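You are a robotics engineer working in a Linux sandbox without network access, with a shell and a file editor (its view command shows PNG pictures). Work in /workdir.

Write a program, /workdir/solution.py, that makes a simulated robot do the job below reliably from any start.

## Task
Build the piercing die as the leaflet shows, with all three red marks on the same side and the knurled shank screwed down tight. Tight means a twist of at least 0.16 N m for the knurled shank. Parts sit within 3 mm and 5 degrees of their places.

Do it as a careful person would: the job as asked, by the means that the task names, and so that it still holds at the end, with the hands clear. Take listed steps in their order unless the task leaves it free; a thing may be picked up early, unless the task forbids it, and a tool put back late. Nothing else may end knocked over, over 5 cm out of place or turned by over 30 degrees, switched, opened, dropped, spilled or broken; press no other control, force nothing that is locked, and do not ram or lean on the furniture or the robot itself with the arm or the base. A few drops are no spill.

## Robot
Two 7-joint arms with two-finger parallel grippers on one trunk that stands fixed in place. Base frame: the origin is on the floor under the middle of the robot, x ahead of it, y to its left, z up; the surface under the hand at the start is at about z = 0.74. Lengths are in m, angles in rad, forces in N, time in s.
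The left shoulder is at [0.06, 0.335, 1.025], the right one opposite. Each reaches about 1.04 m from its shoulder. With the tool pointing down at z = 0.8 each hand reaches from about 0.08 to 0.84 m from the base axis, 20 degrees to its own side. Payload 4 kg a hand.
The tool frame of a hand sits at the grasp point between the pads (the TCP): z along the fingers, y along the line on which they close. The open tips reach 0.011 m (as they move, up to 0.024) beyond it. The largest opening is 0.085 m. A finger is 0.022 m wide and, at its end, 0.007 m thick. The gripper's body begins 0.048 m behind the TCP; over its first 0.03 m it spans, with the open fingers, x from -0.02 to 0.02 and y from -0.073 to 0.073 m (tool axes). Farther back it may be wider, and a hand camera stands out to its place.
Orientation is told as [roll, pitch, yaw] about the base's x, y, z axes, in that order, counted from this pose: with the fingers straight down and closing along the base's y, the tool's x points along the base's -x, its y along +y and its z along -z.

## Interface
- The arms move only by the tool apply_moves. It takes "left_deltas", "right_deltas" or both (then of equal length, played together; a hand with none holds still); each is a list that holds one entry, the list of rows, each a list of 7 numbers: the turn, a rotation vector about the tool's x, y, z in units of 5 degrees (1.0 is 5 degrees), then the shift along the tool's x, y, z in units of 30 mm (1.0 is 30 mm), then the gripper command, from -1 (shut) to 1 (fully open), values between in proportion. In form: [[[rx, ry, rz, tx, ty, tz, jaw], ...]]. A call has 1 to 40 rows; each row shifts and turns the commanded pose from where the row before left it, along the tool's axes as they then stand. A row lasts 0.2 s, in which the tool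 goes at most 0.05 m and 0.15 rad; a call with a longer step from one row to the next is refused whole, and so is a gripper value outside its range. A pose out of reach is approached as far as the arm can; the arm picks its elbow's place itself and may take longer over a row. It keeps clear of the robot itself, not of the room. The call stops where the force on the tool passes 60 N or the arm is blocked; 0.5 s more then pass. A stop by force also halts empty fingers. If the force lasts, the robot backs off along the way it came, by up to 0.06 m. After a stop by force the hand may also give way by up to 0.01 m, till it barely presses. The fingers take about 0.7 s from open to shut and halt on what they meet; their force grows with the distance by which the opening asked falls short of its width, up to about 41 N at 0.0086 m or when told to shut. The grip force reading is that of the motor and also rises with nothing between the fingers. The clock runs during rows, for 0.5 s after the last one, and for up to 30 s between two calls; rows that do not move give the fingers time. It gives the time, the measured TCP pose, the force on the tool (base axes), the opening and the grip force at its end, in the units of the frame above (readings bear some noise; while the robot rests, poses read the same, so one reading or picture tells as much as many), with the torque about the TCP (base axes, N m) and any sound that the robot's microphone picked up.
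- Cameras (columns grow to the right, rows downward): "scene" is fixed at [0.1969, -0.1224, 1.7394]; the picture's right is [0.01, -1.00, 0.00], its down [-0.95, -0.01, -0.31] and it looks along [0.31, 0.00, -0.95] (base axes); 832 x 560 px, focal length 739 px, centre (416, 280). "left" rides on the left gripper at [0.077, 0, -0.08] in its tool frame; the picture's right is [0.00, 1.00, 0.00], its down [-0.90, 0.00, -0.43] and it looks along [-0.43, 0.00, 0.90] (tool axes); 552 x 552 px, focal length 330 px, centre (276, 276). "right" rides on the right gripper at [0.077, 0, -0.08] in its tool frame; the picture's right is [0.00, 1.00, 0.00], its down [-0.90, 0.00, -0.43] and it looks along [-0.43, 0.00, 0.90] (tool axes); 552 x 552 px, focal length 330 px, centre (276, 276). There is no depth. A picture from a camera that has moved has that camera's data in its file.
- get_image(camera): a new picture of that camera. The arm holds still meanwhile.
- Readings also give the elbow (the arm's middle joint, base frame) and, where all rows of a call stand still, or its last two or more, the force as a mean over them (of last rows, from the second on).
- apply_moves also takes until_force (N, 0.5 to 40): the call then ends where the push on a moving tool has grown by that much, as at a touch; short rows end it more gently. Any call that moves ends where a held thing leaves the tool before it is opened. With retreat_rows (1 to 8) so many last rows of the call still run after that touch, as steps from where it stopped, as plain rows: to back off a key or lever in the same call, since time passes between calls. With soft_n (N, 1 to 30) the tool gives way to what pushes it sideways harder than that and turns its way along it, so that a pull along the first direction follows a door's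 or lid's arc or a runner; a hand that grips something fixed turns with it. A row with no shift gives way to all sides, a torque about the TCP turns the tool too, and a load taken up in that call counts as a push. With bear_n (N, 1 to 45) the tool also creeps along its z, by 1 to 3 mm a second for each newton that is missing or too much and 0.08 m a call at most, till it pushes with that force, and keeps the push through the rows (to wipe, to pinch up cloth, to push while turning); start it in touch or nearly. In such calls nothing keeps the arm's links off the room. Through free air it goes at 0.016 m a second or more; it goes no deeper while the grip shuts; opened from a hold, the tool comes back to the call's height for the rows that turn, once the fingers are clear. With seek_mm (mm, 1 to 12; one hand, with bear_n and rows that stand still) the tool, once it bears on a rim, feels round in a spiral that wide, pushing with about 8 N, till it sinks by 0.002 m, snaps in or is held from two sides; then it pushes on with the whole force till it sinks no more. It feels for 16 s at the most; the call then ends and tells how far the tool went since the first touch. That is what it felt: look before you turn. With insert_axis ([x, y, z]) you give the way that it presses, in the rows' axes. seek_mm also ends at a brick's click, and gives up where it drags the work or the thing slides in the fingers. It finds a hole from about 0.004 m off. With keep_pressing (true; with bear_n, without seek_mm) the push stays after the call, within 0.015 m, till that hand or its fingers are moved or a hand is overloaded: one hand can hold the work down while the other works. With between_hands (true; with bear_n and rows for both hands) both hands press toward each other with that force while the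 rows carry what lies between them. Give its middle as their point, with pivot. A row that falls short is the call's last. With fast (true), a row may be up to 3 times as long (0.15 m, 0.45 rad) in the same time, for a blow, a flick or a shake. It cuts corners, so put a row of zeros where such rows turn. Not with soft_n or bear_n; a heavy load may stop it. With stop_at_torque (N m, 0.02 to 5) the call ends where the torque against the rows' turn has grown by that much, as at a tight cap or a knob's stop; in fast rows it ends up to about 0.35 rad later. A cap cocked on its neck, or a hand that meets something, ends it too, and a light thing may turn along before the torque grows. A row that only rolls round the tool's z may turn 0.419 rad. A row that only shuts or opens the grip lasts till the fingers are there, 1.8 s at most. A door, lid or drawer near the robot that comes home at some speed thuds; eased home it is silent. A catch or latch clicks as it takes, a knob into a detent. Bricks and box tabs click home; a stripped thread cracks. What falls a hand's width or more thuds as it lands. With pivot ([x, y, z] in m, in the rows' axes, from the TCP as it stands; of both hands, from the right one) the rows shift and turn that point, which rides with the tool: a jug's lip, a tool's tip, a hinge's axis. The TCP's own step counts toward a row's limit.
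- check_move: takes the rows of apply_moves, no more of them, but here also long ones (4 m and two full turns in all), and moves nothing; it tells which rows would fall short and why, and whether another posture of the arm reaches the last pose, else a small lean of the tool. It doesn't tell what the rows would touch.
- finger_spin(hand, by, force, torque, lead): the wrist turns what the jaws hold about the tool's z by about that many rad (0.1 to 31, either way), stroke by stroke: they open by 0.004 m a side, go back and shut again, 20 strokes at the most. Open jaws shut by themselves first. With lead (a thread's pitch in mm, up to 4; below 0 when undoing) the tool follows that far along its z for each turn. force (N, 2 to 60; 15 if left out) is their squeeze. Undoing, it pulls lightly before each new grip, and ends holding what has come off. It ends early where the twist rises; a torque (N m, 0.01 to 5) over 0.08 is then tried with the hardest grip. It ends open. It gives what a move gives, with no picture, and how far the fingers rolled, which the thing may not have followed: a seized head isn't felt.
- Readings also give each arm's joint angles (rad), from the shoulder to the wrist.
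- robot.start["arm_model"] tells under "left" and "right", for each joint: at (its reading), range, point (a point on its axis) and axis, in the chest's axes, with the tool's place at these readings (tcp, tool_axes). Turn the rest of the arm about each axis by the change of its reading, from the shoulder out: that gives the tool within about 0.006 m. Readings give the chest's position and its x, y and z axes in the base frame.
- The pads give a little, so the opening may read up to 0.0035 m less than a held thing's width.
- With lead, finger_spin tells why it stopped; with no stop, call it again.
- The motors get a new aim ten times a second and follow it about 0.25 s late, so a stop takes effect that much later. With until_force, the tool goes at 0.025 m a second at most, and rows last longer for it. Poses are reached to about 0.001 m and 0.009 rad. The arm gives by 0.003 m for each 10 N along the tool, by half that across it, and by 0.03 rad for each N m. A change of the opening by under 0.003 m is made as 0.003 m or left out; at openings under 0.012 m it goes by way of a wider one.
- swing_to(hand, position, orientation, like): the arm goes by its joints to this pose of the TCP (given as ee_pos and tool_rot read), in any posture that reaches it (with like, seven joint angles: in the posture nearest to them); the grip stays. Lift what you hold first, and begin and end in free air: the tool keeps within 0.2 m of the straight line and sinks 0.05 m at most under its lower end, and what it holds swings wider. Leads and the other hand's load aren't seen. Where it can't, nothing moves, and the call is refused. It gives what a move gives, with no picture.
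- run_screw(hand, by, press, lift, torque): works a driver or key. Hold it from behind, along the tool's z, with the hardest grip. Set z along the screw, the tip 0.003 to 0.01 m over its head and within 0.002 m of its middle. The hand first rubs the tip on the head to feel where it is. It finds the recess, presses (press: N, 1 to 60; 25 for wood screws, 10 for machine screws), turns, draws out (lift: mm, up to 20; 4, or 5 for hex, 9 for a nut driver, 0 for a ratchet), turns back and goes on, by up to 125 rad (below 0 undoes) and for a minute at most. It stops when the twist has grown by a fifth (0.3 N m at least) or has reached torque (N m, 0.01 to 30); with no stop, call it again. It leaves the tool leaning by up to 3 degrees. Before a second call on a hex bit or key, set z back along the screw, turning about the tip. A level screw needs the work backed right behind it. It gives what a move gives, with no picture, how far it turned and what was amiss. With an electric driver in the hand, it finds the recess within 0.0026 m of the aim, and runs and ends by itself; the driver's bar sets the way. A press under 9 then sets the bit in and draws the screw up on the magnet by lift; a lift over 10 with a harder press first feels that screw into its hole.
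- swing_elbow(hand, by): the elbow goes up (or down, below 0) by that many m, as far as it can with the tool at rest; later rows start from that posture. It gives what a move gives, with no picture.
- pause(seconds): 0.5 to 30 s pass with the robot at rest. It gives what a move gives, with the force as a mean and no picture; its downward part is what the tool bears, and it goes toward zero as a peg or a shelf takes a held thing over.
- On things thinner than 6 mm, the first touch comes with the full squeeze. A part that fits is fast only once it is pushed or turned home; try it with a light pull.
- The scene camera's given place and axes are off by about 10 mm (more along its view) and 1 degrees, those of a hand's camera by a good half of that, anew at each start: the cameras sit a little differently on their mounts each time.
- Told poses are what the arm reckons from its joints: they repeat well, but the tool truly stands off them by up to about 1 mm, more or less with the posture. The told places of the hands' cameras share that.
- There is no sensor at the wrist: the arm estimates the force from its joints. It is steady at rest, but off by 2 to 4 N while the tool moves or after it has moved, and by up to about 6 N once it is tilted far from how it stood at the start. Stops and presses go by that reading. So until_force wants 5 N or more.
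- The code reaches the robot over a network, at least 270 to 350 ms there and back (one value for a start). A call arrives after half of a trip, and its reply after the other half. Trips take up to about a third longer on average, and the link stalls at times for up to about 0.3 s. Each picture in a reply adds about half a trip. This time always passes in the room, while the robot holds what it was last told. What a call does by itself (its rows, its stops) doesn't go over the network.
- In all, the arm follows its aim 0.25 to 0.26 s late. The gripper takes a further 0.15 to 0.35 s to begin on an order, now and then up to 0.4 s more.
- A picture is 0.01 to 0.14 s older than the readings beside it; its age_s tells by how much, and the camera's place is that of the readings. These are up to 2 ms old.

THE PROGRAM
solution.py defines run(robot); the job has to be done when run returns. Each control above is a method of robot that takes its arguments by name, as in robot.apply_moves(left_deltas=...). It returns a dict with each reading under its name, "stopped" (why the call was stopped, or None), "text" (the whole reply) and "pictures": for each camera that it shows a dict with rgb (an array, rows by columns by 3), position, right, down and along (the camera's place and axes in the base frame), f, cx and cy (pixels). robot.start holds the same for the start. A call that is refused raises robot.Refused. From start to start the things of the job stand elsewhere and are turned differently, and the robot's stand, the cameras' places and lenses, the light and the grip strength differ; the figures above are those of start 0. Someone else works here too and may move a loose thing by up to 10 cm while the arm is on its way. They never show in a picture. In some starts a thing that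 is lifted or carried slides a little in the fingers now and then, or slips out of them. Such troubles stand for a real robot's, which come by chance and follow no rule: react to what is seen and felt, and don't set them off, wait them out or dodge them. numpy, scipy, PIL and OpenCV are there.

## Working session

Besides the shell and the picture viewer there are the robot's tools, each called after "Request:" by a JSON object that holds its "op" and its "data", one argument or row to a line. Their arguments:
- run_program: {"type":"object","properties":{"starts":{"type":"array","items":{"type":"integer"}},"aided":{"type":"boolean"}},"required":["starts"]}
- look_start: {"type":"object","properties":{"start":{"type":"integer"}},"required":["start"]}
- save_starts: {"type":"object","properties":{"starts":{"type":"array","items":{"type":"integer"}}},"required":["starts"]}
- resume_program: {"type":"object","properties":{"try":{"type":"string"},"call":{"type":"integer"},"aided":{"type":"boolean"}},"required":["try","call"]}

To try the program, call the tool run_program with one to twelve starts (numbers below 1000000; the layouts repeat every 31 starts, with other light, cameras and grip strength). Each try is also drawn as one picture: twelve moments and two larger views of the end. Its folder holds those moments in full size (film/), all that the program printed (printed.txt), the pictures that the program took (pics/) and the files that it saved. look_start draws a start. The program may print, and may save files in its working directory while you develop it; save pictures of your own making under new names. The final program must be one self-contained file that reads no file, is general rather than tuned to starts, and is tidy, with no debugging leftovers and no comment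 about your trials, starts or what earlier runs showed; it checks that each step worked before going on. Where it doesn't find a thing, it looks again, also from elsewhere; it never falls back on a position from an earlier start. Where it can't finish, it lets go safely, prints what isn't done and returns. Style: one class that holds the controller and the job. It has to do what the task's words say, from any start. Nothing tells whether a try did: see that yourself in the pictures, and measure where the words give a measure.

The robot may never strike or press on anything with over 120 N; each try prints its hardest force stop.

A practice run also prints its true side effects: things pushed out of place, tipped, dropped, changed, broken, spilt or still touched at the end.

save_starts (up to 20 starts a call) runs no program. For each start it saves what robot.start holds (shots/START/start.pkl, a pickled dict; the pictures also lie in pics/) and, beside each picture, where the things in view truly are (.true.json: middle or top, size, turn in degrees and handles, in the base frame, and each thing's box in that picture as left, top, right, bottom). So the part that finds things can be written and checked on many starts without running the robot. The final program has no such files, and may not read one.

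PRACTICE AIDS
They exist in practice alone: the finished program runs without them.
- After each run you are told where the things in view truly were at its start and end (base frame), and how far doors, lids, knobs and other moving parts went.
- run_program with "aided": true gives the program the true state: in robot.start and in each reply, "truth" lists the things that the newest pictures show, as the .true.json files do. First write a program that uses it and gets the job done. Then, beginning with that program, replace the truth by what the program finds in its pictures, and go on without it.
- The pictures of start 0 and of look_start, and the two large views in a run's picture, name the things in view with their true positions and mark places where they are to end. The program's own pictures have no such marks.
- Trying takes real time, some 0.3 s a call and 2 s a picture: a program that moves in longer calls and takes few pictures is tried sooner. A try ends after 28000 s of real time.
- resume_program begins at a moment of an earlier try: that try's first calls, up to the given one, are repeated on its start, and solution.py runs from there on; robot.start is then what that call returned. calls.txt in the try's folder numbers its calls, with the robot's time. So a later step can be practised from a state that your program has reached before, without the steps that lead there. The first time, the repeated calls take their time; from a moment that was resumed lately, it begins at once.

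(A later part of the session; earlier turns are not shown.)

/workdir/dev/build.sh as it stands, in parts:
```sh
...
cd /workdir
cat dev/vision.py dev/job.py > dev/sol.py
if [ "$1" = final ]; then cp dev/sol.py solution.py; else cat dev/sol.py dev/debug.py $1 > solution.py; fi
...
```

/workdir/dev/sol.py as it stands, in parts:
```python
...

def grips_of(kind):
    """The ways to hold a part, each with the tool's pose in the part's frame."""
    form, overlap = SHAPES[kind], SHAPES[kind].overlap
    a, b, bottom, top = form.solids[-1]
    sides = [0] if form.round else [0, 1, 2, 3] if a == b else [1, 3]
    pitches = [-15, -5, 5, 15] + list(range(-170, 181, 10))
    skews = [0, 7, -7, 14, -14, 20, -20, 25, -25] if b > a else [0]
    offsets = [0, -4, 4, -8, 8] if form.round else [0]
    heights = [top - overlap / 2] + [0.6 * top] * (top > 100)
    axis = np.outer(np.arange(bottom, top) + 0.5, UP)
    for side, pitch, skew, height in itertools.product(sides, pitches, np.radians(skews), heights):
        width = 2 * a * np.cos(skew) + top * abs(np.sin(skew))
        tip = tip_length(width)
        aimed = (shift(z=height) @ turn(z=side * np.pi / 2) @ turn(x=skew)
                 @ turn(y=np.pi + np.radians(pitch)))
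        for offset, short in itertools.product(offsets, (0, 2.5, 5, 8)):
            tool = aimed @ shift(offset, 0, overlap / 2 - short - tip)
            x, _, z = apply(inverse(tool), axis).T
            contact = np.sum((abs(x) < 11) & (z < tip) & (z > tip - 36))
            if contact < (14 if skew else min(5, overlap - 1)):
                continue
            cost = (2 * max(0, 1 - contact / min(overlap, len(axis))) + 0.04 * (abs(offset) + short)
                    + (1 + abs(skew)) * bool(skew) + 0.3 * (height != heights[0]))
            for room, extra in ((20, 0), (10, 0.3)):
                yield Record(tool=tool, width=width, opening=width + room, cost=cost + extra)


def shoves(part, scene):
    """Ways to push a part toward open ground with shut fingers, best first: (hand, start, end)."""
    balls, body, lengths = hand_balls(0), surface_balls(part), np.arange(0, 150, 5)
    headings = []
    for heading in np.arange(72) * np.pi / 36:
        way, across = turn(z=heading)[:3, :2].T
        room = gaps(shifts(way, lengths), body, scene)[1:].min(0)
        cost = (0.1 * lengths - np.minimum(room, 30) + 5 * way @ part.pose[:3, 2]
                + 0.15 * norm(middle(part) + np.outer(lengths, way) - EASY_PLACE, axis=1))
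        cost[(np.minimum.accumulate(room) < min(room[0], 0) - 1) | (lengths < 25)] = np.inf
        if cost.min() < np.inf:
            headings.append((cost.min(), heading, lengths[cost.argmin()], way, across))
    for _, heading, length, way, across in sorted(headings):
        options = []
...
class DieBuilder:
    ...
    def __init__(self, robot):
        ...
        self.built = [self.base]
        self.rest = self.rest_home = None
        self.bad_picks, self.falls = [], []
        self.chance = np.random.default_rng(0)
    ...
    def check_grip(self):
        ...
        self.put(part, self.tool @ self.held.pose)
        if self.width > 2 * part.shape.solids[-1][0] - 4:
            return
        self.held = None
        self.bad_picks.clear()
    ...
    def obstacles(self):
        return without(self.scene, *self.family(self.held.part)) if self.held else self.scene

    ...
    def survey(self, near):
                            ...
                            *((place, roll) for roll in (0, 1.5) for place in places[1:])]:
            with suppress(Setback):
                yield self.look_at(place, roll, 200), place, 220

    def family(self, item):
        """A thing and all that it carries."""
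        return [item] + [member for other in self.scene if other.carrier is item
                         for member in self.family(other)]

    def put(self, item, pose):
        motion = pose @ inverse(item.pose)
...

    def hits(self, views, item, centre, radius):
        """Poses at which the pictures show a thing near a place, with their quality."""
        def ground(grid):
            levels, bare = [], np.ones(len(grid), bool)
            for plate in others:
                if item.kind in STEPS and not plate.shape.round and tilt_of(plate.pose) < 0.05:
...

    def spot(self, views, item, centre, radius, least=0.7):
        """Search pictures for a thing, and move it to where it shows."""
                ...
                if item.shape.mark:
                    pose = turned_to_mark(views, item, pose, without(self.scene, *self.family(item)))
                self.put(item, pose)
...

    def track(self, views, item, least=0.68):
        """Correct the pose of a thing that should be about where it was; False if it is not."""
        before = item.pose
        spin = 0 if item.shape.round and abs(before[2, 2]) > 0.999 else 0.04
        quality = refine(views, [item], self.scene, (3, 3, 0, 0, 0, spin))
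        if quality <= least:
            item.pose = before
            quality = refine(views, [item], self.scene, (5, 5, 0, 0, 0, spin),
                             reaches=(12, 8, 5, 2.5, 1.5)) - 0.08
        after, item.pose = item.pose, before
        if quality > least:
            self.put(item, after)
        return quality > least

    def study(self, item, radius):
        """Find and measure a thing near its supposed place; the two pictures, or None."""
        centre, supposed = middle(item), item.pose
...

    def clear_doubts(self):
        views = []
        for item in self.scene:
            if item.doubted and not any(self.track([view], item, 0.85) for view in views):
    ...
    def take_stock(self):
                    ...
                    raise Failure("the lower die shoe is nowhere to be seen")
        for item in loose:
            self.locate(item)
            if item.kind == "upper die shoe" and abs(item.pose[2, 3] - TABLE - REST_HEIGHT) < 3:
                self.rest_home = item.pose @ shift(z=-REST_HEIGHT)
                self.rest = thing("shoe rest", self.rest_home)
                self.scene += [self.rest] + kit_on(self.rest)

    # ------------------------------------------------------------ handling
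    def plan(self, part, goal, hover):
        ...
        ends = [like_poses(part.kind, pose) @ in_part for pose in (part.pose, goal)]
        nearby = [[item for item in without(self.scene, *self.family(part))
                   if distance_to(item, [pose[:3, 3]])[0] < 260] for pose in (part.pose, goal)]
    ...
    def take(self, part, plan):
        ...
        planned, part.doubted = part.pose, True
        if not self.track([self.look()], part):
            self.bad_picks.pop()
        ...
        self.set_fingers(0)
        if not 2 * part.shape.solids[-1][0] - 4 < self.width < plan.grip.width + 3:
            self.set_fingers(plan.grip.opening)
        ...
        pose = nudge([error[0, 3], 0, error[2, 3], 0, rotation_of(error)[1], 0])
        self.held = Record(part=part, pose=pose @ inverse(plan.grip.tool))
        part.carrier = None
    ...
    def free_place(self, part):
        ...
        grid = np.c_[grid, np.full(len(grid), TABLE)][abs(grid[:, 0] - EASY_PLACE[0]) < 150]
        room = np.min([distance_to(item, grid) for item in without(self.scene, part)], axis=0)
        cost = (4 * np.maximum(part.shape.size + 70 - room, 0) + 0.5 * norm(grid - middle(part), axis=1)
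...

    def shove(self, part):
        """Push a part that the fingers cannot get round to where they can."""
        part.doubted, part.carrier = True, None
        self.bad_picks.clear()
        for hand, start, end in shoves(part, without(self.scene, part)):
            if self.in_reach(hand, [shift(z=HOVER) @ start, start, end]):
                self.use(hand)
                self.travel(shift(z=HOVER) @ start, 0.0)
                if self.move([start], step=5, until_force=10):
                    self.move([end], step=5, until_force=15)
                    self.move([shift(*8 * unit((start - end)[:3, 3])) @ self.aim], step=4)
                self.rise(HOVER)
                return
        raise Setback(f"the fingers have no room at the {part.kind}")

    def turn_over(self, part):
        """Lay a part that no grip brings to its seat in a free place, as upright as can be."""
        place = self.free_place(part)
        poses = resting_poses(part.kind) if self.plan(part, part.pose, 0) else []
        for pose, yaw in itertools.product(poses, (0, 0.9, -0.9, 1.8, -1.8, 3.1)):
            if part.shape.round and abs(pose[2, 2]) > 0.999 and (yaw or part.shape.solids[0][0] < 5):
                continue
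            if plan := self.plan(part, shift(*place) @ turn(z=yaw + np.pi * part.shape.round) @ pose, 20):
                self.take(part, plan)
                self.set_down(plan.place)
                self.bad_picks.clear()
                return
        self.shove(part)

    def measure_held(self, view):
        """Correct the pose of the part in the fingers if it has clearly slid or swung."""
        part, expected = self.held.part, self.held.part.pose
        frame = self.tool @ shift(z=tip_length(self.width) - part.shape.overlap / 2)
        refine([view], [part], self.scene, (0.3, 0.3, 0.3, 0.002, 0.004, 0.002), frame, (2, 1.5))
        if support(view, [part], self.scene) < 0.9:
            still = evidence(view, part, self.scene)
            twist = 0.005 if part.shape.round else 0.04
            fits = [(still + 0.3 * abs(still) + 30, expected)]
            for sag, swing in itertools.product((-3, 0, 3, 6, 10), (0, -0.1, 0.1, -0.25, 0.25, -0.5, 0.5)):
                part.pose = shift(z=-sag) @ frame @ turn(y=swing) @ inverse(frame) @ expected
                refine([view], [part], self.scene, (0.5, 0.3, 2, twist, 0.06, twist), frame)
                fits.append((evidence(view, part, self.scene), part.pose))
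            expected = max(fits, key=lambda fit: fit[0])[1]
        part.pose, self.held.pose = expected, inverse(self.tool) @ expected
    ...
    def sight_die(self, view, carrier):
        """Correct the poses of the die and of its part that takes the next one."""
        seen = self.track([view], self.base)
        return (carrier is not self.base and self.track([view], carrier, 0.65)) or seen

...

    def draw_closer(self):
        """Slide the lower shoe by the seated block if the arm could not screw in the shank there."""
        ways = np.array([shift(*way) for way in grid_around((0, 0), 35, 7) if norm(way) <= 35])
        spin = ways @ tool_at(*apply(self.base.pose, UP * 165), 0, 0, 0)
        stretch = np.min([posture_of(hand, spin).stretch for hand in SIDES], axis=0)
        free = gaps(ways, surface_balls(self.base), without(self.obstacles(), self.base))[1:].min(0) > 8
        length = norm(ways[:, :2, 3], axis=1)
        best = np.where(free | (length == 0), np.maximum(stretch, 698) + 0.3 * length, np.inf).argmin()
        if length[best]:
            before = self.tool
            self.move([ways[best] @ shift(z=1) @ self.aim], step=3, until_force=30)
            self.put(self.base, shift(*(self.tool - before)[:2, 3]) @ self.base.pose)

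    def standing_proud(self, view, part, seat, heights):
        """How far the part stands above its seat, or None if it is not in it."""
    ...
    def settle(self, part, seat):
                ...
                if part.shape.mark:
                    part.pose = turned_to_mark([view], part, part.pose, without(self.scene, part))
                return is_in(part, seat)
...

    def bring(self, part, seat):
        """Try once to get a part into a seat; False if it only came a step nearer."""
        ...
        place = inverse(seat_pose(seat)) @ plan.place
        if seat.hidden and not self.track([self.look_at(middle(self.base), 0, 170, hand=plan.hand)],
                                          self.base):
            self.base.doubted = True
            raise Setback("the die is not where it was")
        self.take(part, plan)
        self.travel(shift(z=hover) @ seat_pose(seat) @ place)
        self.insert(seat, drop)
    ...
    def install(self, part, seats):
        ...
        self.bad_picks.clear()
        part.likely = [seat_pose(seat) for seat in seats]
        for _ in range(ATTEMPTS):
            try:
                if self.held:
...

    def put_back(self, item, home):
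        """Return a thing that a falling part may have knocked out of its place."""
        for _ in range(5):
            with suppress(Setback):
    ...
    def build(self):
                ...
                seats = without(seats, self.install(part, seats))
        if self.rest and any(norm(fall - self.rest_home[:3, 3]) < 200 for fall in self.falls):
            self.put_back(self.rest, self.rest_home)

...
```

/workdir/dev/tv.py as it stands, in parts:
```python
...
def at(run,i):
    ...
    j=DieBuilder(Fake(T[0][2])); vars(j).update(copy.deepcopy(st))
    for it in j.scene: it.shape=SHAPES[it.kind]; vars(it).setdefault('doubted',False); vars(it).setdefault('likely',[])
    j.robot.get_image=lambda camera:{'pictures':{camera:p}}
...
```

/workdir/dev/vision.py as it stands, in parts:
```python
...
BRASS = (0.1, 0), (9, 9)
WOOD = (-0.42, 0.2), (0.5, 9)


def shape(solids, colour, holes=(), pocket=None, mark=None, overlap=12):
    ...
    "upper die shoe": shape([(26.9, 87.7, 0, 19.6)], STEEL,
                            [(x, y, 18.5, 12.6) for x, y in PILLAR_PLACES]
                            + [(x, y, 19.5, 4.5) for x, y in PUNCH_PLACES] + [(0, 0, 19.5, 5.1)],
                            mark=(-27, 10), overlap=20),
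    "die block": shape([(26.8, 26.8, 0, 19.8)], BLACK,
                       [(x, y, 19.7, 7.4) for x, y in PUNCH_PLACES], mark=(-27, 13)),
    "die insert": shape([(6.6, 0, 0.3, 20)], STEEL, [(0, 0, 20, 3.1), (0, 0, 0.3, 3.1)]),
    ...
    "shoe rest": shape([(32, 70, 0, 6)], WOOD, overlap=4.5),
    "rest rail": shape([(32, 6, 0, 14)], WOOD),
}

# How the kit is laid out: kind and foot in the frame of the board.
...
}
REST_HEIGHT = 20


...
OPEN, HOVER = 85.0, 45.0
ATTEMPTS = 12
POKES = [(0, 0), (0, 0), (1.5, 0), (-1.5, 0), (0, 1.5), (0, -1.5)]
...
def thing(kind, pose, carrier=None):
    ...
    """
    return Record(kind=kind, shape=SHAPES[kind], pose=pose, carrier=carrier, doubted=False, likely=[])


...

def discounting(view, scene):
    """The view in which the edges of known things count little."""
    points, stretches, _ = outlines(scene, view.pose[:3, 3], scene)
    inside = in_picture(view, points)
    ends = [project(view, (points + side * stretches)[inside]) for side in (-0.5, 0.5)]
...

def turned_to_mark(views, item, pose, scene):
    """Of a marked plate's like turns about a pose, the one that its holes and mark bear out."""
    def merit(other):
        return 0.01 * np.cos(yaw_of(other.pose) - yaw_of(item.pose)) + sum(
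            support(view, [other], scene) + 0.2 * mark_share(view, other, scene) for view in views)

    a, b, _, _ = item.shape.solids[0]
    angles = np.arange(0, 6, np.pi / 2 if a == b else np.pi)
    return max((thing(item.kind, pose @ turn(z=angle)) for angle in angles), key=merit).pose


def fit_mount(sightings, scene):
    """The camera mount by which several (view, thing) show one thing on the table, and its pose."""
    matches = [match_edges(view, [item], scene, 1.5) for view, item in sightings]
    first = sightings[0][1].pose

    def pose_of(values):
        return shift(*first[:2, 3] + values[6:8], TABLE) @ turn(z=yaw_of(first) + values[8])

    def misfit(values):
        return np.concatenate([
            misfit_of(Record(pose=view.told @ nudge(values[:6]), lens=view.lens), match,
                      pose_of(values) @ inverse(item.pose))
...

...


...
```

Request:
{"op": "resume_program", "data": {
  "try": "010_start7",
  "call": 88,
  "aided": true
}}

```text
start 7: the program crashed; ended at 284 s after 0 calls; force stops 0; side effects: none; picture: runs/011_start7/film.png
truly, at the start (base frame, m): guide pillar middle [0.763, 0.256, 0.806], turned -97.0 degrees; die spring middle [0.747, 0.125, 0.789], turned -97.0 degrees; guide bush middle [0.696, 0.264, 0.774], turned -97.0 degrees; guide pillar middle [0.756, 0.197, 0.806], turned -97.0 degrees; die spring middle [0.68, 0.133, 0.789], turned -97.0 degrees; guide bush middle [0.688, 0.197, 0.774], turned -97.0 degrees; die block middle [0.641, -0.21, 0.774], turned -93.0 degrees; die insert middle [0.707, -0.198, 0.774], turned -93.0 degrees; piercing punch middle [0.755, -0.201, 0.77], turned -93.0 degrees; die insert middle [0.705, -0.246, 0.774], turned -93.0 degrees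; piercing punch middle [0.753, -0.249, 0.77], turned -93.0 degrees; die insert middle [0.702, -0.294, 0.774], turned -93.0 degrees; piercing punch middle [0.75, -0.297, 0.77], turned -93.0 degrees; upper die shoe middle [0.754, -0.026, 0.77], turned -96.0 degrees; knurled shank middle [0.412, -0.155, 0.769], turned 126.0 degrees; pillar board middle [0.721, 0.191, 0.75], turned -97.0 degrees
truly, at the end (base frame, m): guide pillar middle [0.763, 0.256, 0.806], turned -97.0 degrees; die spring middle [0.747, 0.125, 0.789], turned -97.0 degrees; guide bush middle [0.696, 0.264, 0.774], turned -97.0 degrees; guide pillar middle [0.756, 0.197, 0.806], turned -97.0 degrees; die spring middle [0.68, 0.133, 0.789], turned -97.0 degrees; guide bush middle [0.688, 0.197, 0.774], turned -97.0 degrees; die block middle [0.63, -0.05, 0.772], turned -90.0 degrees; die insert middle [0.695, -0.148, 0.747], turned -13.0 degrees; piercing punch middle [0.755, -0.201, 0.77], turned -93.0 degrees; die insert middle [0.705, -0.246, 0.774], turned -93.0 degrees; piercing punch middle [0.753, -0.249, 0.77], turned -93.0 degrees; die insert middle [0.702, -0.294, 0.774], turned -93.0 degrees; piercing punch middle [0.75, -0.297, 0.77], turned -93.0 degrees; upper die shoe middle [0.754, -0.026, 0.77], turned -96.0 degrees; knurled shank middle [0.412, -0.155, 0.769], turned 126.0 degrees; lower die shoe middle [0.63, -0.05, 0.754], turned -90.0 degrees
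Traceback (most recent call last):
  File "solution.py", line 1594, in run
    r = _Robot(robot); r.job = DieBuilder(r)
  File "solution.py", line 1525, in __init__
    def __init__(s, r): s.r = r; s.start = r.start; s.Refused = r.Refused; s.n = 0; s.trace = []; s.truth = []; s.job = None; s.busy = False; s.rng = np.random.default_rng(int(r.start["pictures"]["scene"]["rgb"].sum())); s.keep('start', {}, r.start)
                                                                                                                                                                                ~~~~~~~~~~~~~~~~~~~^^^^^^^^^
KeyError: 'scene'
```

```bash
cd /workdir && sed -n 86,90p runs/010_start7/calls.txt; sed -i 's/int(r.start\["pictures"\]\["scene"\]\["rgb"\].sum())/sum(int(p["rgb"].sum()) for p in r.start["pictures"].values())/' dev/debug.py; dev/build.sh dev/x2.py
```

```text
86 277.5 s get_image
87 283.5 s apply_moves
88 283.8 s get_image
89 293.2 s apply_moves
90 293.5 s get_image
1612 solution.py
```

Request:
{"op": "resume_program", "data": {
  "try": "010_start7",
  "call": 88,
  "aided": true
}}

```text
start 7: the program ran to its end; ended at 331 s after 21 calls; force stops 0; side effects: none; picture: runs/012_start7/film.png
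truly, at the start (base frame, m): guide pillar middle [0.763, 0.256, 0.806], turned -97.0 degrees; die spring middle [0.747, 0.125, 0.789], turned -97.0 degrees; guide bush middle [0.696, 0.264, 0.774], turned -97.0 degrees; guide pillar middle [0.756, 0.197, 0.806], turned -97.0 degrees; die spring middle [0.68, 0.133, 0.789], turned -97.0 degrees; guide bush middle [0.688, 0.197, 0.774], turned -97.0 degrees; die block middle [0.641, -0.21, 0.774], turned -93.0 degrees; die insert middle [0.707, -0.198, 0.774], turned -93.0 degrees; piercing punch middle [0.755, -0.201, 0.77], turned -93.0 degrees; die insert middle [0.705, -0.246, 0.774], turned -93.0 degrees; piercing punch middle [0.753, -0.249, 0.77], turned -93.0 degrees; die insert middle [0.702, -0.294, 0.774], turned -93.0 degrees; piercing punch middle [0.75, -0.297, 0.77], turned -93.0 degrees; upper die shoe middle [0.754, -0.026, 0.77], turned -96.0 degrees; knurled shank middle [0.412, -0.155, 0.769], turned 126.0 degrees; pillar board middle [0.721, 0.191, 0.75], turned -97.0 degrees
truly, at the end (base frame, m): guide pillar middle [0.763, 0.256, 0.806], turned -97.0 degrees; die spring middle [0.747, 0.125, 0.789], turned -97.0 degrees; guide bush middle [0.696, 0.264, 0.774], turned -97.0 degrees; guide pillar middle [0.756, 0.197, 0.806], turned -97.0 degrees; die spring middle [0.68, 0.133, 0.789], turned -97.0 degrees; guide bush middle [0.688, 0.197, 0.774], turned -97.0 degrees; die block middle [0.63, -0.05, 0.772], turned -90.0 degrees; die insert middle [0.704, -0.147, 0.747], turned -12.0 degrees; piercing punch middle [0.75, -0.205, 0.77], turned -86.0 degrees; die insert middle [0.705, -0.256, 0.774], turned -86.0 degrees; piercing punch middle [0.753, -0.253, 0.77], turned -86.0 degrees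; die insert middle [0.709, -0.304, 0.774], turned -86.0 degrees; piercing punch middle [0.756, -0.301, 0.77], turned -86.0 degrees; upper die shoe middle [0.754, -0.026, 0.77], turned -96.0 degrees; knurled shank middle [0.412, -0.155, 0.769], turned 126.0 degrees; lower die shoe middle [0.63, -0.05, 0.754], turned -90.0 degrees
[(' board', [0.688, -0.267, 0.752], -93.0)]
[0.6644, -0.2884, 0.7876] [0.5, 9.4, 13.6] None
[(' board', [0.691, -0.279, 0.752], -86.0)]
[('insert', [0.695, -0.148, 0.747], -13.0)]
[0.7245, -0.1494, 0.7745] [-0.9, 0.6, 2.4] None
[('insert', [0.704, -0.147, 0.747], -12.0)]
[('e shoe', [0.63, -0.05, 0.754], -90.0)]
[0.5844, -0.0496, 0.7922] [14.2, -0.4, 30.6] None
[('e shoe', [0.63, -0.05, 0.754], -90.0)]
```

```bash
cd /workdir && cat > dev/e.py <<'E'
from ed import *
sub('vision',
'WOOD = (-0.42, 0.2), (0.5, 9)\n','WOOD = (-0.42, 0.2), (0.5, 9)\nPAPER = (-9, 0.7), (-0.42, 9)\n',
'''    "rest rail": shape([(32, 6, 0, 14)], WOOD),
''','''    "rest rail": shape([(32, 6, 0, 14)], WOOD),
    "leaflet": shape([(149, 210, 0, 12)], PAPER),
''',
'''                            [(x, y, 18.5, 12.6) for x, y in PILLAR_PLACES]
                            + [(x, y, 19.5, 4.5) for x, y in PUNCH_PLACES] + [(0, 0, 19.5, 5.1)],
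''','''                            [(x, y, z, 12.6) for x, y in PILLAR_PLACES for z in (1.1, 18.5)]
                            + [(x, y, z, 4.5) for x, y in PUNCH_PLACES for z in (0.1, 19.5)]
                            + [(0, 0, z, 5.1) for z in (0.1, 19.5)],
''',
'[(x, y, 19.7, 7.4) for x, y in PUNCH_PLACES], mark=(-27, 13)),','[(x, y, z, 7.4) for x, y in PUNCH_PLACES for z in (0.1, 19.7)],\n                       mark=(-27, 12)),',
'REST_HEIGHT = 20\n','REST_HEIGHT, LEAFLET_SLOPE = 20, np.pi / 3\n',
'ATTEMPTS = 12','ATTEMPTS = 16',
'''carrier=carrier, doubted=False, likely=[])''','''carrier=carrier,
                  home=pose, last_held=None, doubted=False, likely=[])''',
'''def discounting(view, scene):
    """The view in which the edges of known things count little."""
    points, stretches, _ = outlines(scene, view.pose[:3, 3], scene)
''','''def discounting(view, scene, cover=()):
    """The view in which the edges of known things count little, unless they are covered."""
    points, stretches, _ = outlines(scene, view.pose[:3, 3], [*scene, *cover])
''',
'def rough_poses(view, group, attitudes, ground, centre, radius):','def rough_poses(view, group, attitudes, scene, centre, radius):',
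'itertools.product(attitudes, ground(grid)):','itertools.product(attitudes, levels_under(kind, grid, scene, eye)):',
'''    form, eye = group(np.eye(4))[0].shape, view.pose[:3, 3]
''','''    kind = group(np.eye(4))[0].kind
    form, eye = SHAPES[kind], view.pose[:3, 3]
''',
'def rough_poses(','''def levels_under(kind, grid, scene, eye):
    """The levels on which a thing could rest, each with its places of the grid."""
    def at(level):
        return np.c_[grid, np.full(len(grid), level)]

    grid = grid[in_sight(at(TABLE + 10), eye, [item for item in scene if item.kind == "leaflet"])]
    levels, bare = [], np.ones(len(grid), bool)
    for plate in scene:
        if kind in STEPS and not plate.shape.round and tilt_of(plate.pose) < 0.05:
            over = distance_to(plate, at(middle(plate)[2])) < 0
            levels.append((plate.pose[2, 3] + round(plate.shape.height), grid[over]))
            bare &= ~over
    if kind == "upper die shoe":
        levels.append((TABLE + REST_HEIGHT, grid))
        for pillar in [item for item in scene if item.kind == "guide pillar" and item.last_held is not None][:1]:
            near = distance_to(pillar, at(middle(pillar)[2])) < 100
            levels += [(pillar.pose[2, 3] + share * pillar.shape.height, grid[near]) for share in (0.7, 1)]
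    return [level for level in levels + [(TABLE, grid[bare])] if len(level[1])]


def rough_poses(''')
between('vision','def turned_to_mark','def fit_mount','''def turned_to_mark(views, item, pose, scene):
    """Of a marked plate's like turns about a pose, the one that its holes and mark bear out.

    Its two faces look alike, so a fallen plate is taken to have rolled the easiest way.
    """
    def merit(other):
        return 0.003 * np.diag(inverse(before) @ other.pose)[:3] @ (1, b / a, 1.5) + sum(
            support(view, [other], scene) + 0.2 * mark_share(view, other, scene) for view in views)

    a, b, _, top = item.shape.solids[0]
    before, faces = item.pose, [pose]
    if item.last_held is not None:
        before, faces = item.last_held, [pose, pose @ shift(z=top) @ turn(x=np.pi)]
    angles = np.arange(0, 6, np.pi / 2 if a == b else np.pi)
    best = [max((thing(item.kind, face @ turn(z=angle)) for angle in angles), key=merit) for face in faces]
    views = []
    return max(best, key=merit).pose


def find_leaflet(views, scene):
    """The leaflet on its stand, told by its paper and the wood before and beside it; or None."""
    form = SHAPES["leaflet"]
    a, b, _, thickness = form.solids[0]
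    stand = turn(y=-LEAFLET_SLOPE) @ shift(a, 0, -thickness)
    across = np.outer((-1, 1), (30, 90, 150, b - 20, b - 5)).ravel()
    paper = apply(stand, [(up - a, y, thickness) for up in (4, 12, 30, 100, 200) for y in across])
    wood = ([(-x, y, 0) for x in (4, 12, 30) for y in across]
            + [(x, side * (b + y), 0) for x in (0, 30, 60) for y in (20, 80) for side in (-1, 1)])
    places = np.pad(grid_around((900, 0), 400, 8), [(0, 0), (0, 1)], constant_values=TABLE)
    fits = []
    for yaw in np.arange(-0.6, 0.61, 0.03):
        score = 0
        for view, (points, colour) in itertools.product(views, ((paper, PAPER), (wood, WOOD))):
            points = (places[:, None] + apply(turn(z=yaw), points)).reshape(-1, 3)
            pixels = project(view, points).reshape(len(places), -1, 2)
            votes = np.where(has_colour(sample(view.colour, pixels), colour), 1, -1.5)
            score += (votes * in_picture(view, points).reshape(votes.shape)).sum(1)
        fits.append((score.max(), shift(*places[score.argmax()]) @ turn(z=yaw) @ stand))
    leaflet = thing("leaflet", max(fits, key=lambda fit: fit[0])[1])
    shares = [colour_share(view, surface(leaflet, 0.9), scene, PAPER) for view in views]
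    return leaflet if min(shares) > 0.5 else None


''')
sub('vision','''    def merit(other):
        return 0.003 * np.diag(inverse(before) @ other.pose)[:3] @ (1, b / a, 1.5) + sum(
''','''    def nearness(other):
        return np.diag(inverse(before) @ other.pose)[:3] @ (1, b / a, 1.5)

    def merit(other):
        return 0.003 * nearness(other) + sum(
''','''    views = []
    return max(best, key=merit).pose''','''    return max(best, key=nearness).pose''')
s=open('dev/vision.py').read(); s=s[:s.index('def is_borne')]+'''def is_borne(item, scene):
    """Whether a thing touches the table or another thing, as it must, and is not sunk in it."""
    def heights(points):
        return np.min([points[:, 2] - TABLE] + [distance_to(other, points) for other in scene], axis=0)

    return (heights(surface(item)).min() < 4 and surface(item)[:, 2].min() > TABLE - 4
            and np.mean(heights(surface(item, 0.7)) < -1.5) < 0.4)


def search(views, family, scene, centre, radius):
    """Poses at which pictures show a thing with what it carries, as (quality, pose), best first."""
    def group(pose):
        return [thing(item.kind, pose @ inverse(family[0].pose) @ item.pose) for item in family]

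    def fitted(pose, some_views, spread):
        items = group(pose)
        refine(some_views, items, scene + items, spread, reaches=(9, 6, 4, 2.5, 1.5)[small:])
        return items

    def rated(items, some_views, doubt=0.0):
        shares = [likeness(view, items, scene + items) for view in some_views]
        if small and min(shares) > 0.4:
            shares = [likeness(discounting(view, scene, items), items, scene + items) for view in some_views]
        quality = min(np.mean(shares), min(shares) + 0.08)
        quality *= max(plausibility(view, items[0], scene + items) for view in some_views)
        if len(some_views) > 1 and not is_borne(items[0], scene):
            doubt += 0.2
        return quality - doubt, items[0].pose

    kind, small = family[0].kind, family[0].shape.round
    lean = 0.3 if kind in STEPS else 0.03
    level, free = (5, 5, 0, 0, 0, 0.1), (12, 12, 12, lean, lean, 0.1)
    hits, (usual, rare) = [], fallen_poses(kind)
    for attitudes, view in itertools.product((usual, rare), views[::-1]):
        if not attitudes or any(quality > 0.85 for quality, _ in hits):
            break
        rough = discounting(view, scene) if small else view
        for pose in itertools.islice(rough_poses(rough, group, attitudes, scene, centre, radius), 14):
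            if attitudes is usual:
                hits.append(rated(fitted(pose, views, level), views))
                if hits[-1][0] > 0.95:
                    break
                if small and abs(pose[2, 2]) < 0.9 and view is views[-1]:  # it may still have been rolling
                    hits.append(rated(fitted(pose, [view], level), [view], 0.12))
            items = fitted(pose, [view], free)
            if likeness(view, items, scene + items) > 0.5:
                hits.append(rated(fitted(items[0].pose, views, free), views, 0.05))
    return sorted(hits, key=lambda hit: -hit[0])
'''
open('dev/vision.py','w').write(s)
between('job','    def hits(self','    def spot(','''    def hits(self, views, item, centre, radius):
        """Poses at which the pictures show a thing near a place, with their quality."""
        return search(views, self.family(item), self.others(item), centre, radius)

''')
between('job','    def track(self','    def study(','''    def track(self, views, item, least=0.68):
        """Correct the pose of a thing that should be about where it was; False if it is not."""
        before, fits = item.pose, []
        spin = 0 if item.shape.round and abs(before[2, 2]) > 0.999 else 0.04
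        for play, reaches, doubt in ((3, (6, 4, 2.5, 1.5), 0), (5, (12, 8, 5, 2.5, 1.5), 0.08)):
            quality = refine(views, [item], self.scene, (play, play, 0, 0, 0, spin), reaches=reaches)
            fits.append((quality - doubt, item.pose))
            item.pose = before
            if quality > max(least, 0.68):
                break
        quality, pose = max(fits, key=lambda fit: fit[0])
        if quality > least:
            self.put(item, pose)
        return quality > least

''')
between('job','    def study(self','    def clear_doubts(','''    def study(self, item, radius, least=0.7):
        """Find and measure a thing near its supposed place; the two pictures, or None."""
        centre, supposed = middle(item), item.pose
        distance = 50 + 0.8 * max(item.shape.size, radius)
        with suppress(Setback):
            views = [self.look_at(centre, roll, distance) for roll in (-0.7, 0.7)]
            taken = [middle(other) for other in self.others(item) if other.kind == item.kind]
            for pose in [supposed] * bool(item.carrier) + item.likely:
                self.put(item, pose)
                if all(norm(middle(item) - place) > 10 for place in taken) and self.track(views, item, 0.85):
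                    return views
            self.put(item, supposed)
            item.carrier = None
            if self.spot(views, item, centre, radius, least):
                return views
        return None

    def locate(self, item):
        """Find a thing, looking from ever more places; returns the pictures that show it."""
        near, tried = middle(item), []
        if views := self.study(item, 120):
            return views
        for view, centre, radius in self.survey(near):
            for quality, pose in self.hits([view], item, centre, radius)[:4]:
                place = middle(thing(item.kind, pose))
                if quality > 0.58 and all(norm(place - other) > 25 or quality > best + 0.1
                                          for best, _, other in tried):
                    tried.append((quality, pose, place))
                    self.put(item, pose)
                    if views := self.study(item, 50):
                        return views
        for _, pose, _ in sorted(tried, key=lambda hit: -hit[0])[:3]:
            self.put(item, pose)
            if views := self.study(item, 30, 0.55):
                return views
        raise Failure(f"the {item.kind} is nowhere to be seen")

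''')
between('job','    def shove(self','    def turn_over(','''    def shove(self, part):
        """Push a part toward open ground; False if the fingers have no room for that."""
        for hand, start, end in shoves(part, self.others(part)):
            if self.in_reach(hand, [shift(z=HOVER) @ start, start, end]):
                self.use(hand)
                self.travel(shift(z=HOVER) @ start, 0.0)
                if self.move([start], step=5, until_force=10):
                    self.move([end], step=4, until_force=15)
                    self.move([shift(*8 * unit((start - end)[:3, 3])) @ self.aim], step=4)
                self.rise(HOVER)
                return True
        return False

    def draw_away(self, board, part):
        """Press on a board with shut fingers and draw it a little away from a part."""
        ways = slides(board, self.others(board), 25)
        way = ways[gaps(inverse(ways), surface_balls(part), [board])[1].argmax()]
        spots = np.pad(grid_around((0, 0), 40, 10), [(0, 0), (0, 1)])
        top, options = apply(board.pose, UP * (board.shape.height + 8)), []
        for hand in SIDES:
            tools = np.array([tool_leaning(hand, top + spot, lean, yaw) @ shift(z=-tip_length(0))
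                              for spot in spots for lean in (0, 0.25) for yaw in np.arange(8) * np.pi / 4])
            costs = effort(hand, tools) + effort(hand, way @ tools) + 0.05 * np.repeat(norm(spots, axis=1), 16)
            options.append((*roomiest(tools, costs, np.inf, [0.0], self.scene), hand))
        _, tool, hand = min(options, key=lambda option: option[0])
        if tool is None or norm(way[:3, 3]) < 10:
            return False
        self.use(hand)
        self.travel(shift(z=20) @ tool, 0.0)
        self.rise(-35, step=4, until_force=6)
        board.doubted, pressing = True, shift(z=-2) @ self.aim
        self.move([pressing, way @ pressing], step=2, until_force=30)
        self.put(board, way @ board.pose)
        self.rise(HOVER)
        return True

    def set_free(self, part):
        """Make room for the fingers round a part."""
        part.doubted, part.carrier = True, None
        self.bad_picks.clear()
        boards = [item for item in self.scene if item.kind in KITS and item.shape.height > middle(part)[2] - TABLE
                  and distance_to(item, surface(part)).min() < 25]
        if not (self.shove(part) or any(self.draw_away(board, part) for board in boards)):
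            raise Setback(f"the fingers have no room at the {part.kind}")

''')
between('job','    def draw_closer(self','    def standing_proud(','''    def draw_closer(self):
        """Slide the lower shoe by the seated block if the arm could not screw in the shank there."""
        ways = slides(self.base, without(self.obstacles(), self.base), 35)
        spin = ways @ tool_at(*apply(self.base.pose, UP * 165), 0, 0, 0)
        stretch = np.min([posture_of(hand, spin).stretch for hand in SIDES], axis=0)
        way = ways[np.argmin(np.maximum(stretch, 698) + 0.3 * norm(ways[:, :2, 3], axis=1))]
        if way[:2, 3].any():
            before = self.tool
            self.move([way @ shift(z=1) @ self.aim], step=3, until_force=30)
            self.put(self.base, shift(*(self.tool - before)[:2, 3]) @ self.base.pose)

''')
between('job','def grips_of(kind):','def shoves(','''def grips_of(kind):
    """The ways to hold a part, each with the tool's pose in the part's frame."""
    form, overlap = SHAPES[kind], SHAPES[kind].overlap
    a, b, bottom, top = form.solids[-1]
    sides = [0] if form.round else [0, 1, 2, 3] if a == b else [1, 3]
    pitches = [-15, -5, 5, 15] + list(range(-170, 181, 10))
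    skews = [0, 7, -7, 14, -14, 20, -20, 25, -25] if b > a else [0]
    offsets = [0, -4, 4, -8, 8] if form.round else [0]
    heights = [top - overlap / 2] + [0.6 * top] * (top > 100)
    by_ends = [(0, 0, np.pi / 2, top / 2)] * (form.round and top < 65)
    axis = np.outer(np.arange(bottom, top) + 0.5, UP)
    for side, pitch, skew, height in [*itertools.product(sides, pitches, np.radians(skews), heights), *by_ends]:
        width = 2 * a * np.cos(skew) + top * abs(np.sin(skew))
        tip = tip_length(width)
        aimed = (shift(z=height) @ turn(z=side * np.pi / 2) @ turn(x=skew)
                 @ turn(y=np.pi + np.radians(pitch)))
        for offset, short in itertools.product(offsets, (0, 2.5, 5, 8)):
            tool = aimed @ shift(offset, 0, overlap / 2 - short - tip)
            x, _, z = apply(inverse(tool), axis).T
            contact = np.sum((abs(x) < 11) & (z < tip) & (z > tip - 36))
            if contact < (14 if skew and b else min(5, overlap - 1)):
                continue
            cost = (2 * max(0, 1 - contact / min(overlap, len(axis))) + 0.04 * (abs(offset) + short)
                    + (1 + abs(skew)) * bool(skew) + 0.3 * (height != heights[0]))
            for room, extra in ((20, 0), (10, 0.3)):
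                yield Record(tool=tool, width=width, least=min(width, 2 * a) - 4,
                             opening=width + room, cost=cost + extra)


def slides(item, scene, radius):
    """The short slides over the table that leave a thing clear of others and near its home."""
    ways = np.array([shift(*way) for way in grid_around((0, 0), radius, radius / 5) if norm(way) <= radius])
    room, length = gaps(ways, surface_balls(item), scene)[1:].min(0), norm(ways[:, :2, 3], axis=1)
    near = norm((ways @ item.pose - item.home)[:, :2, 3], axis=1) < 40
    return ways[(length == 0) | near & (room > min(8, room[length.argmin()]))]


def looks_down(tool, point):
    """Whether the hand's camera sees a place steeply enough to tell how far off it is."""
    return unit(apply(tool, CAMERA) - point)[2] > 0.6


''')
sub('job',
'''        cost[(np.minimum.accumulate(room) < min(room[0], 0) - 1) | (lengths < 25)] = np.inf
''','''        useless = (lengths < 25) | (room < min(room[0] + 8, 20)) & (cost > cost[0] - 3)
        cost[useless | (np.minimum.accumulate(room) < min(room[0], 0) - 1)] = np.inf
''',
'''        if self.width > 2 * part.shape.solids[-1][0] - 4:
            return
''','''        part.last_held = part.pose.copy()
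        if self.width > self.held.least and "left the tool" not in str(self.reading["stopped"]):
            return
''',
'''        if not 2 * part.shape.solids[-1][0] - 4 < self.width''','''        if not plan.grip.least < self.width''',
'pose=pose @ inverse(plan.grip.tool))','pose=pose @ inverse(plan.grip.tool), least=plan.grip.least)',
'if not self.track([self.look()], part):','if not self.track([self.look()], part, 0.68 if part.carrier else 0.5):',
'''    def put(self, item, pose):''','''    def others(self, item):
        return without(self.scene, *self.family(item))

    def put(self, item, pose):''',
'without(self.scene, *self.family(self.held.part)) if','self.others(self.held.part) if',
'pose, without(self.scene, *self.family(item)))','pose, self.others(item))',
'[[item for item in without(self.scene, *self.family(part))','[[item for item in self.others(part)',
'for item in without(self.scene, part)], axis=0)','for item in self.others(part)], axis=0)',
'part.pose, without(self.scene, part))','part.pose, self.others(part))',
'''            self.shove(part)
            return False''','''            self.set_free(part)
            return False''',
'''                return
        self.shove(part)''','''                return
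        self.set_free(part)''',
'''        self.rest = self.rest_home = None
''','''        self.rest = None
''',
'''                self.rest_home = item.pose @ shift(z=-REST_HEIGHT)
                self.rest = thing("shoe rest", self.rest_home)
                self.scene += [self.rest] + kit_on(self.rest)
''','''                self.rest = thing("shoe rest", item.pose @ shift(z=-REST_HEIGHT))
                self.scene += [self.rest] + kit_on(self.rest)
        for item in self.scene:
            item.home = item.pose
''',
'''        for item in loose:
            self.locate(item)
''','''        with suppress(Setback):
            behind = middle(self.base) + (60, 0, 0)
            if leaflet := find_leaflet([self.look_at(behind, roll, 220) for roll in (2.2, -2.2)], self.scene):
                self.scene.append(leaflet)
        for item in loose:
            self.locate(item)
''',
'self.rest_home[:3, 3]','self.rest.home[:3, 3]','self.put_back(self.rest, self.rest_home)','self.put_back(self.rest)',
'''    def put_back(self, item, home):
        """Return a thing that a falling part may have knocked out of its place."""
''','''    def put_back(self, item):
        """Return a thing that a falling part may have knocked out of its place."""
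        home = item.home
''',
'''        seen = self.track([view], self.base)
''','''        if not looks_down(self.tool, apply(carrier.pose, UP * carrier.shape.height)):
            return True
        seen = self.track([view], self.base)
''',
'''        if seat.hidden and not self.track([self.look_at(middle(self.base), 0, 170, hand=plan.hand)],
                                          self.base):
            self.base.doubted = True
            raise Setback("the die is not where it was")
        self.take(part, plan)
''','''        if seat.hidden or not looks_down(plan.place, plan.place[:3, 3]):
            view = self.look_at(apply(seat_pose(seat), UP * seat.depth), 0, 70, hand=plan.hand)
            if not self.sight_die(view, seat.carrier):
                self.base.doubted = True
                raise Setback("the die is not where it was")
        self.take(part, plan)
        if part.kind == "die insert":
            self.pass_holes(shift(z=hover) @ plan.place, seat)
''',
'''    def bring(self''','''    def pass_holes(self, goal, seat):
        """Carry a small part round the open pillar holes, out of which no finger could get it."""
        tools = tools_between(self.hand, self.aim, goal, 5, 0.05)
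        path = (inverse(self.base.pose) @ tools @ self.held.pose)[:, :2, 3]
        for hole in PILLAR_PLACES:
            nearest = norm(path - hole, axis=1).argmin()
            if norm(path[nearest] - hole) < 30:
                aside = np.copysign(36, path[nearest, 0] + seat.at[0, 3]) - path[nearest, 0]
                via = shift(*aside * self.base.pose[:3, 0]) @ tools[nearest]
                self.travel(shift(z=self.lifts_to_clear(via[None], self.width)[0]) @ via)

    def bring(self''',
'''        part.likely = [seat_pose(seat) for seat in seats]
''','''        part.likely = [seat_pose(seat) for seat in seats]
        part.likely += [item.home for item in self.built if item.kind == part.kind]
''',
'''                fits.append((evidence(view, part, self.scene), part.pose))
''','''                doubt = tilt_of(inverse(expected) @ part.pose)
                fits.append((evidence(view, part, self.scene) * (1 - 0.7 * doubt), part.pose))
''')
E
python dev/e.py && dev/build.sh && sed -i "s/vars(it).setdefault('likely',\[\])/vars(it).setdefault('likely',[]); vars(it).setdefault('home',it.pose); vars(it).setdefault('last_held',None)/" dev/tv.py && cat > dev/t15.py <<'E'
from tv import *
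ims=[]
for run in ('010_start3','010_start4','010_start10','010_start9','010_start2','010_start5'):
    T=trace(run); I=[]
    for sg in (1,-1):
      for i in pics(run)[18:]:
        st=T[i][3]; t=tool_pose(st['reading'],st['hand'])
        if sg*posture_of(st['hand'],t).roll>1.9 and t[2,3]>930 and not st['held']: I.append(i); break
    if len(I)<2: continue
    jv=[at(run,i) for i in I]; t0=time.time(); L=find_leaflet([v for _,v in jv],jv[0][0].scene)
    print(run,I,L and (np.round(apply(L.pose,(-149,0,12))),round(yaw_of(L.pose),2)),time.time()-t0)
    for j,v in jv:
        im=v.rgb[...,::-1].copy()
        if L:
          for u in project(v,outline(L,v.pose[:3,3])[0]):
            if abs(u).max()<2000: cv2.circle(im,tuple(map(int,u)),3,(0,255,0),-1)
        ims.append(cv2.resize(im,(276,276),interpolation=cv2.INTER_AREA))
mont(ims,6)
E
python dev/t15.py
```

```text
1733 solution.py
010_start3 [122, 125] None 18.289947748184204
010_start9 [553, 555] (array([ 788., -152.,  740.]), np.float64(0.21)) 13.941869974136353
010_start2 [354, 357] None 18.803043365478516
010_start5 [301, 319] None 14.452142715454102
```

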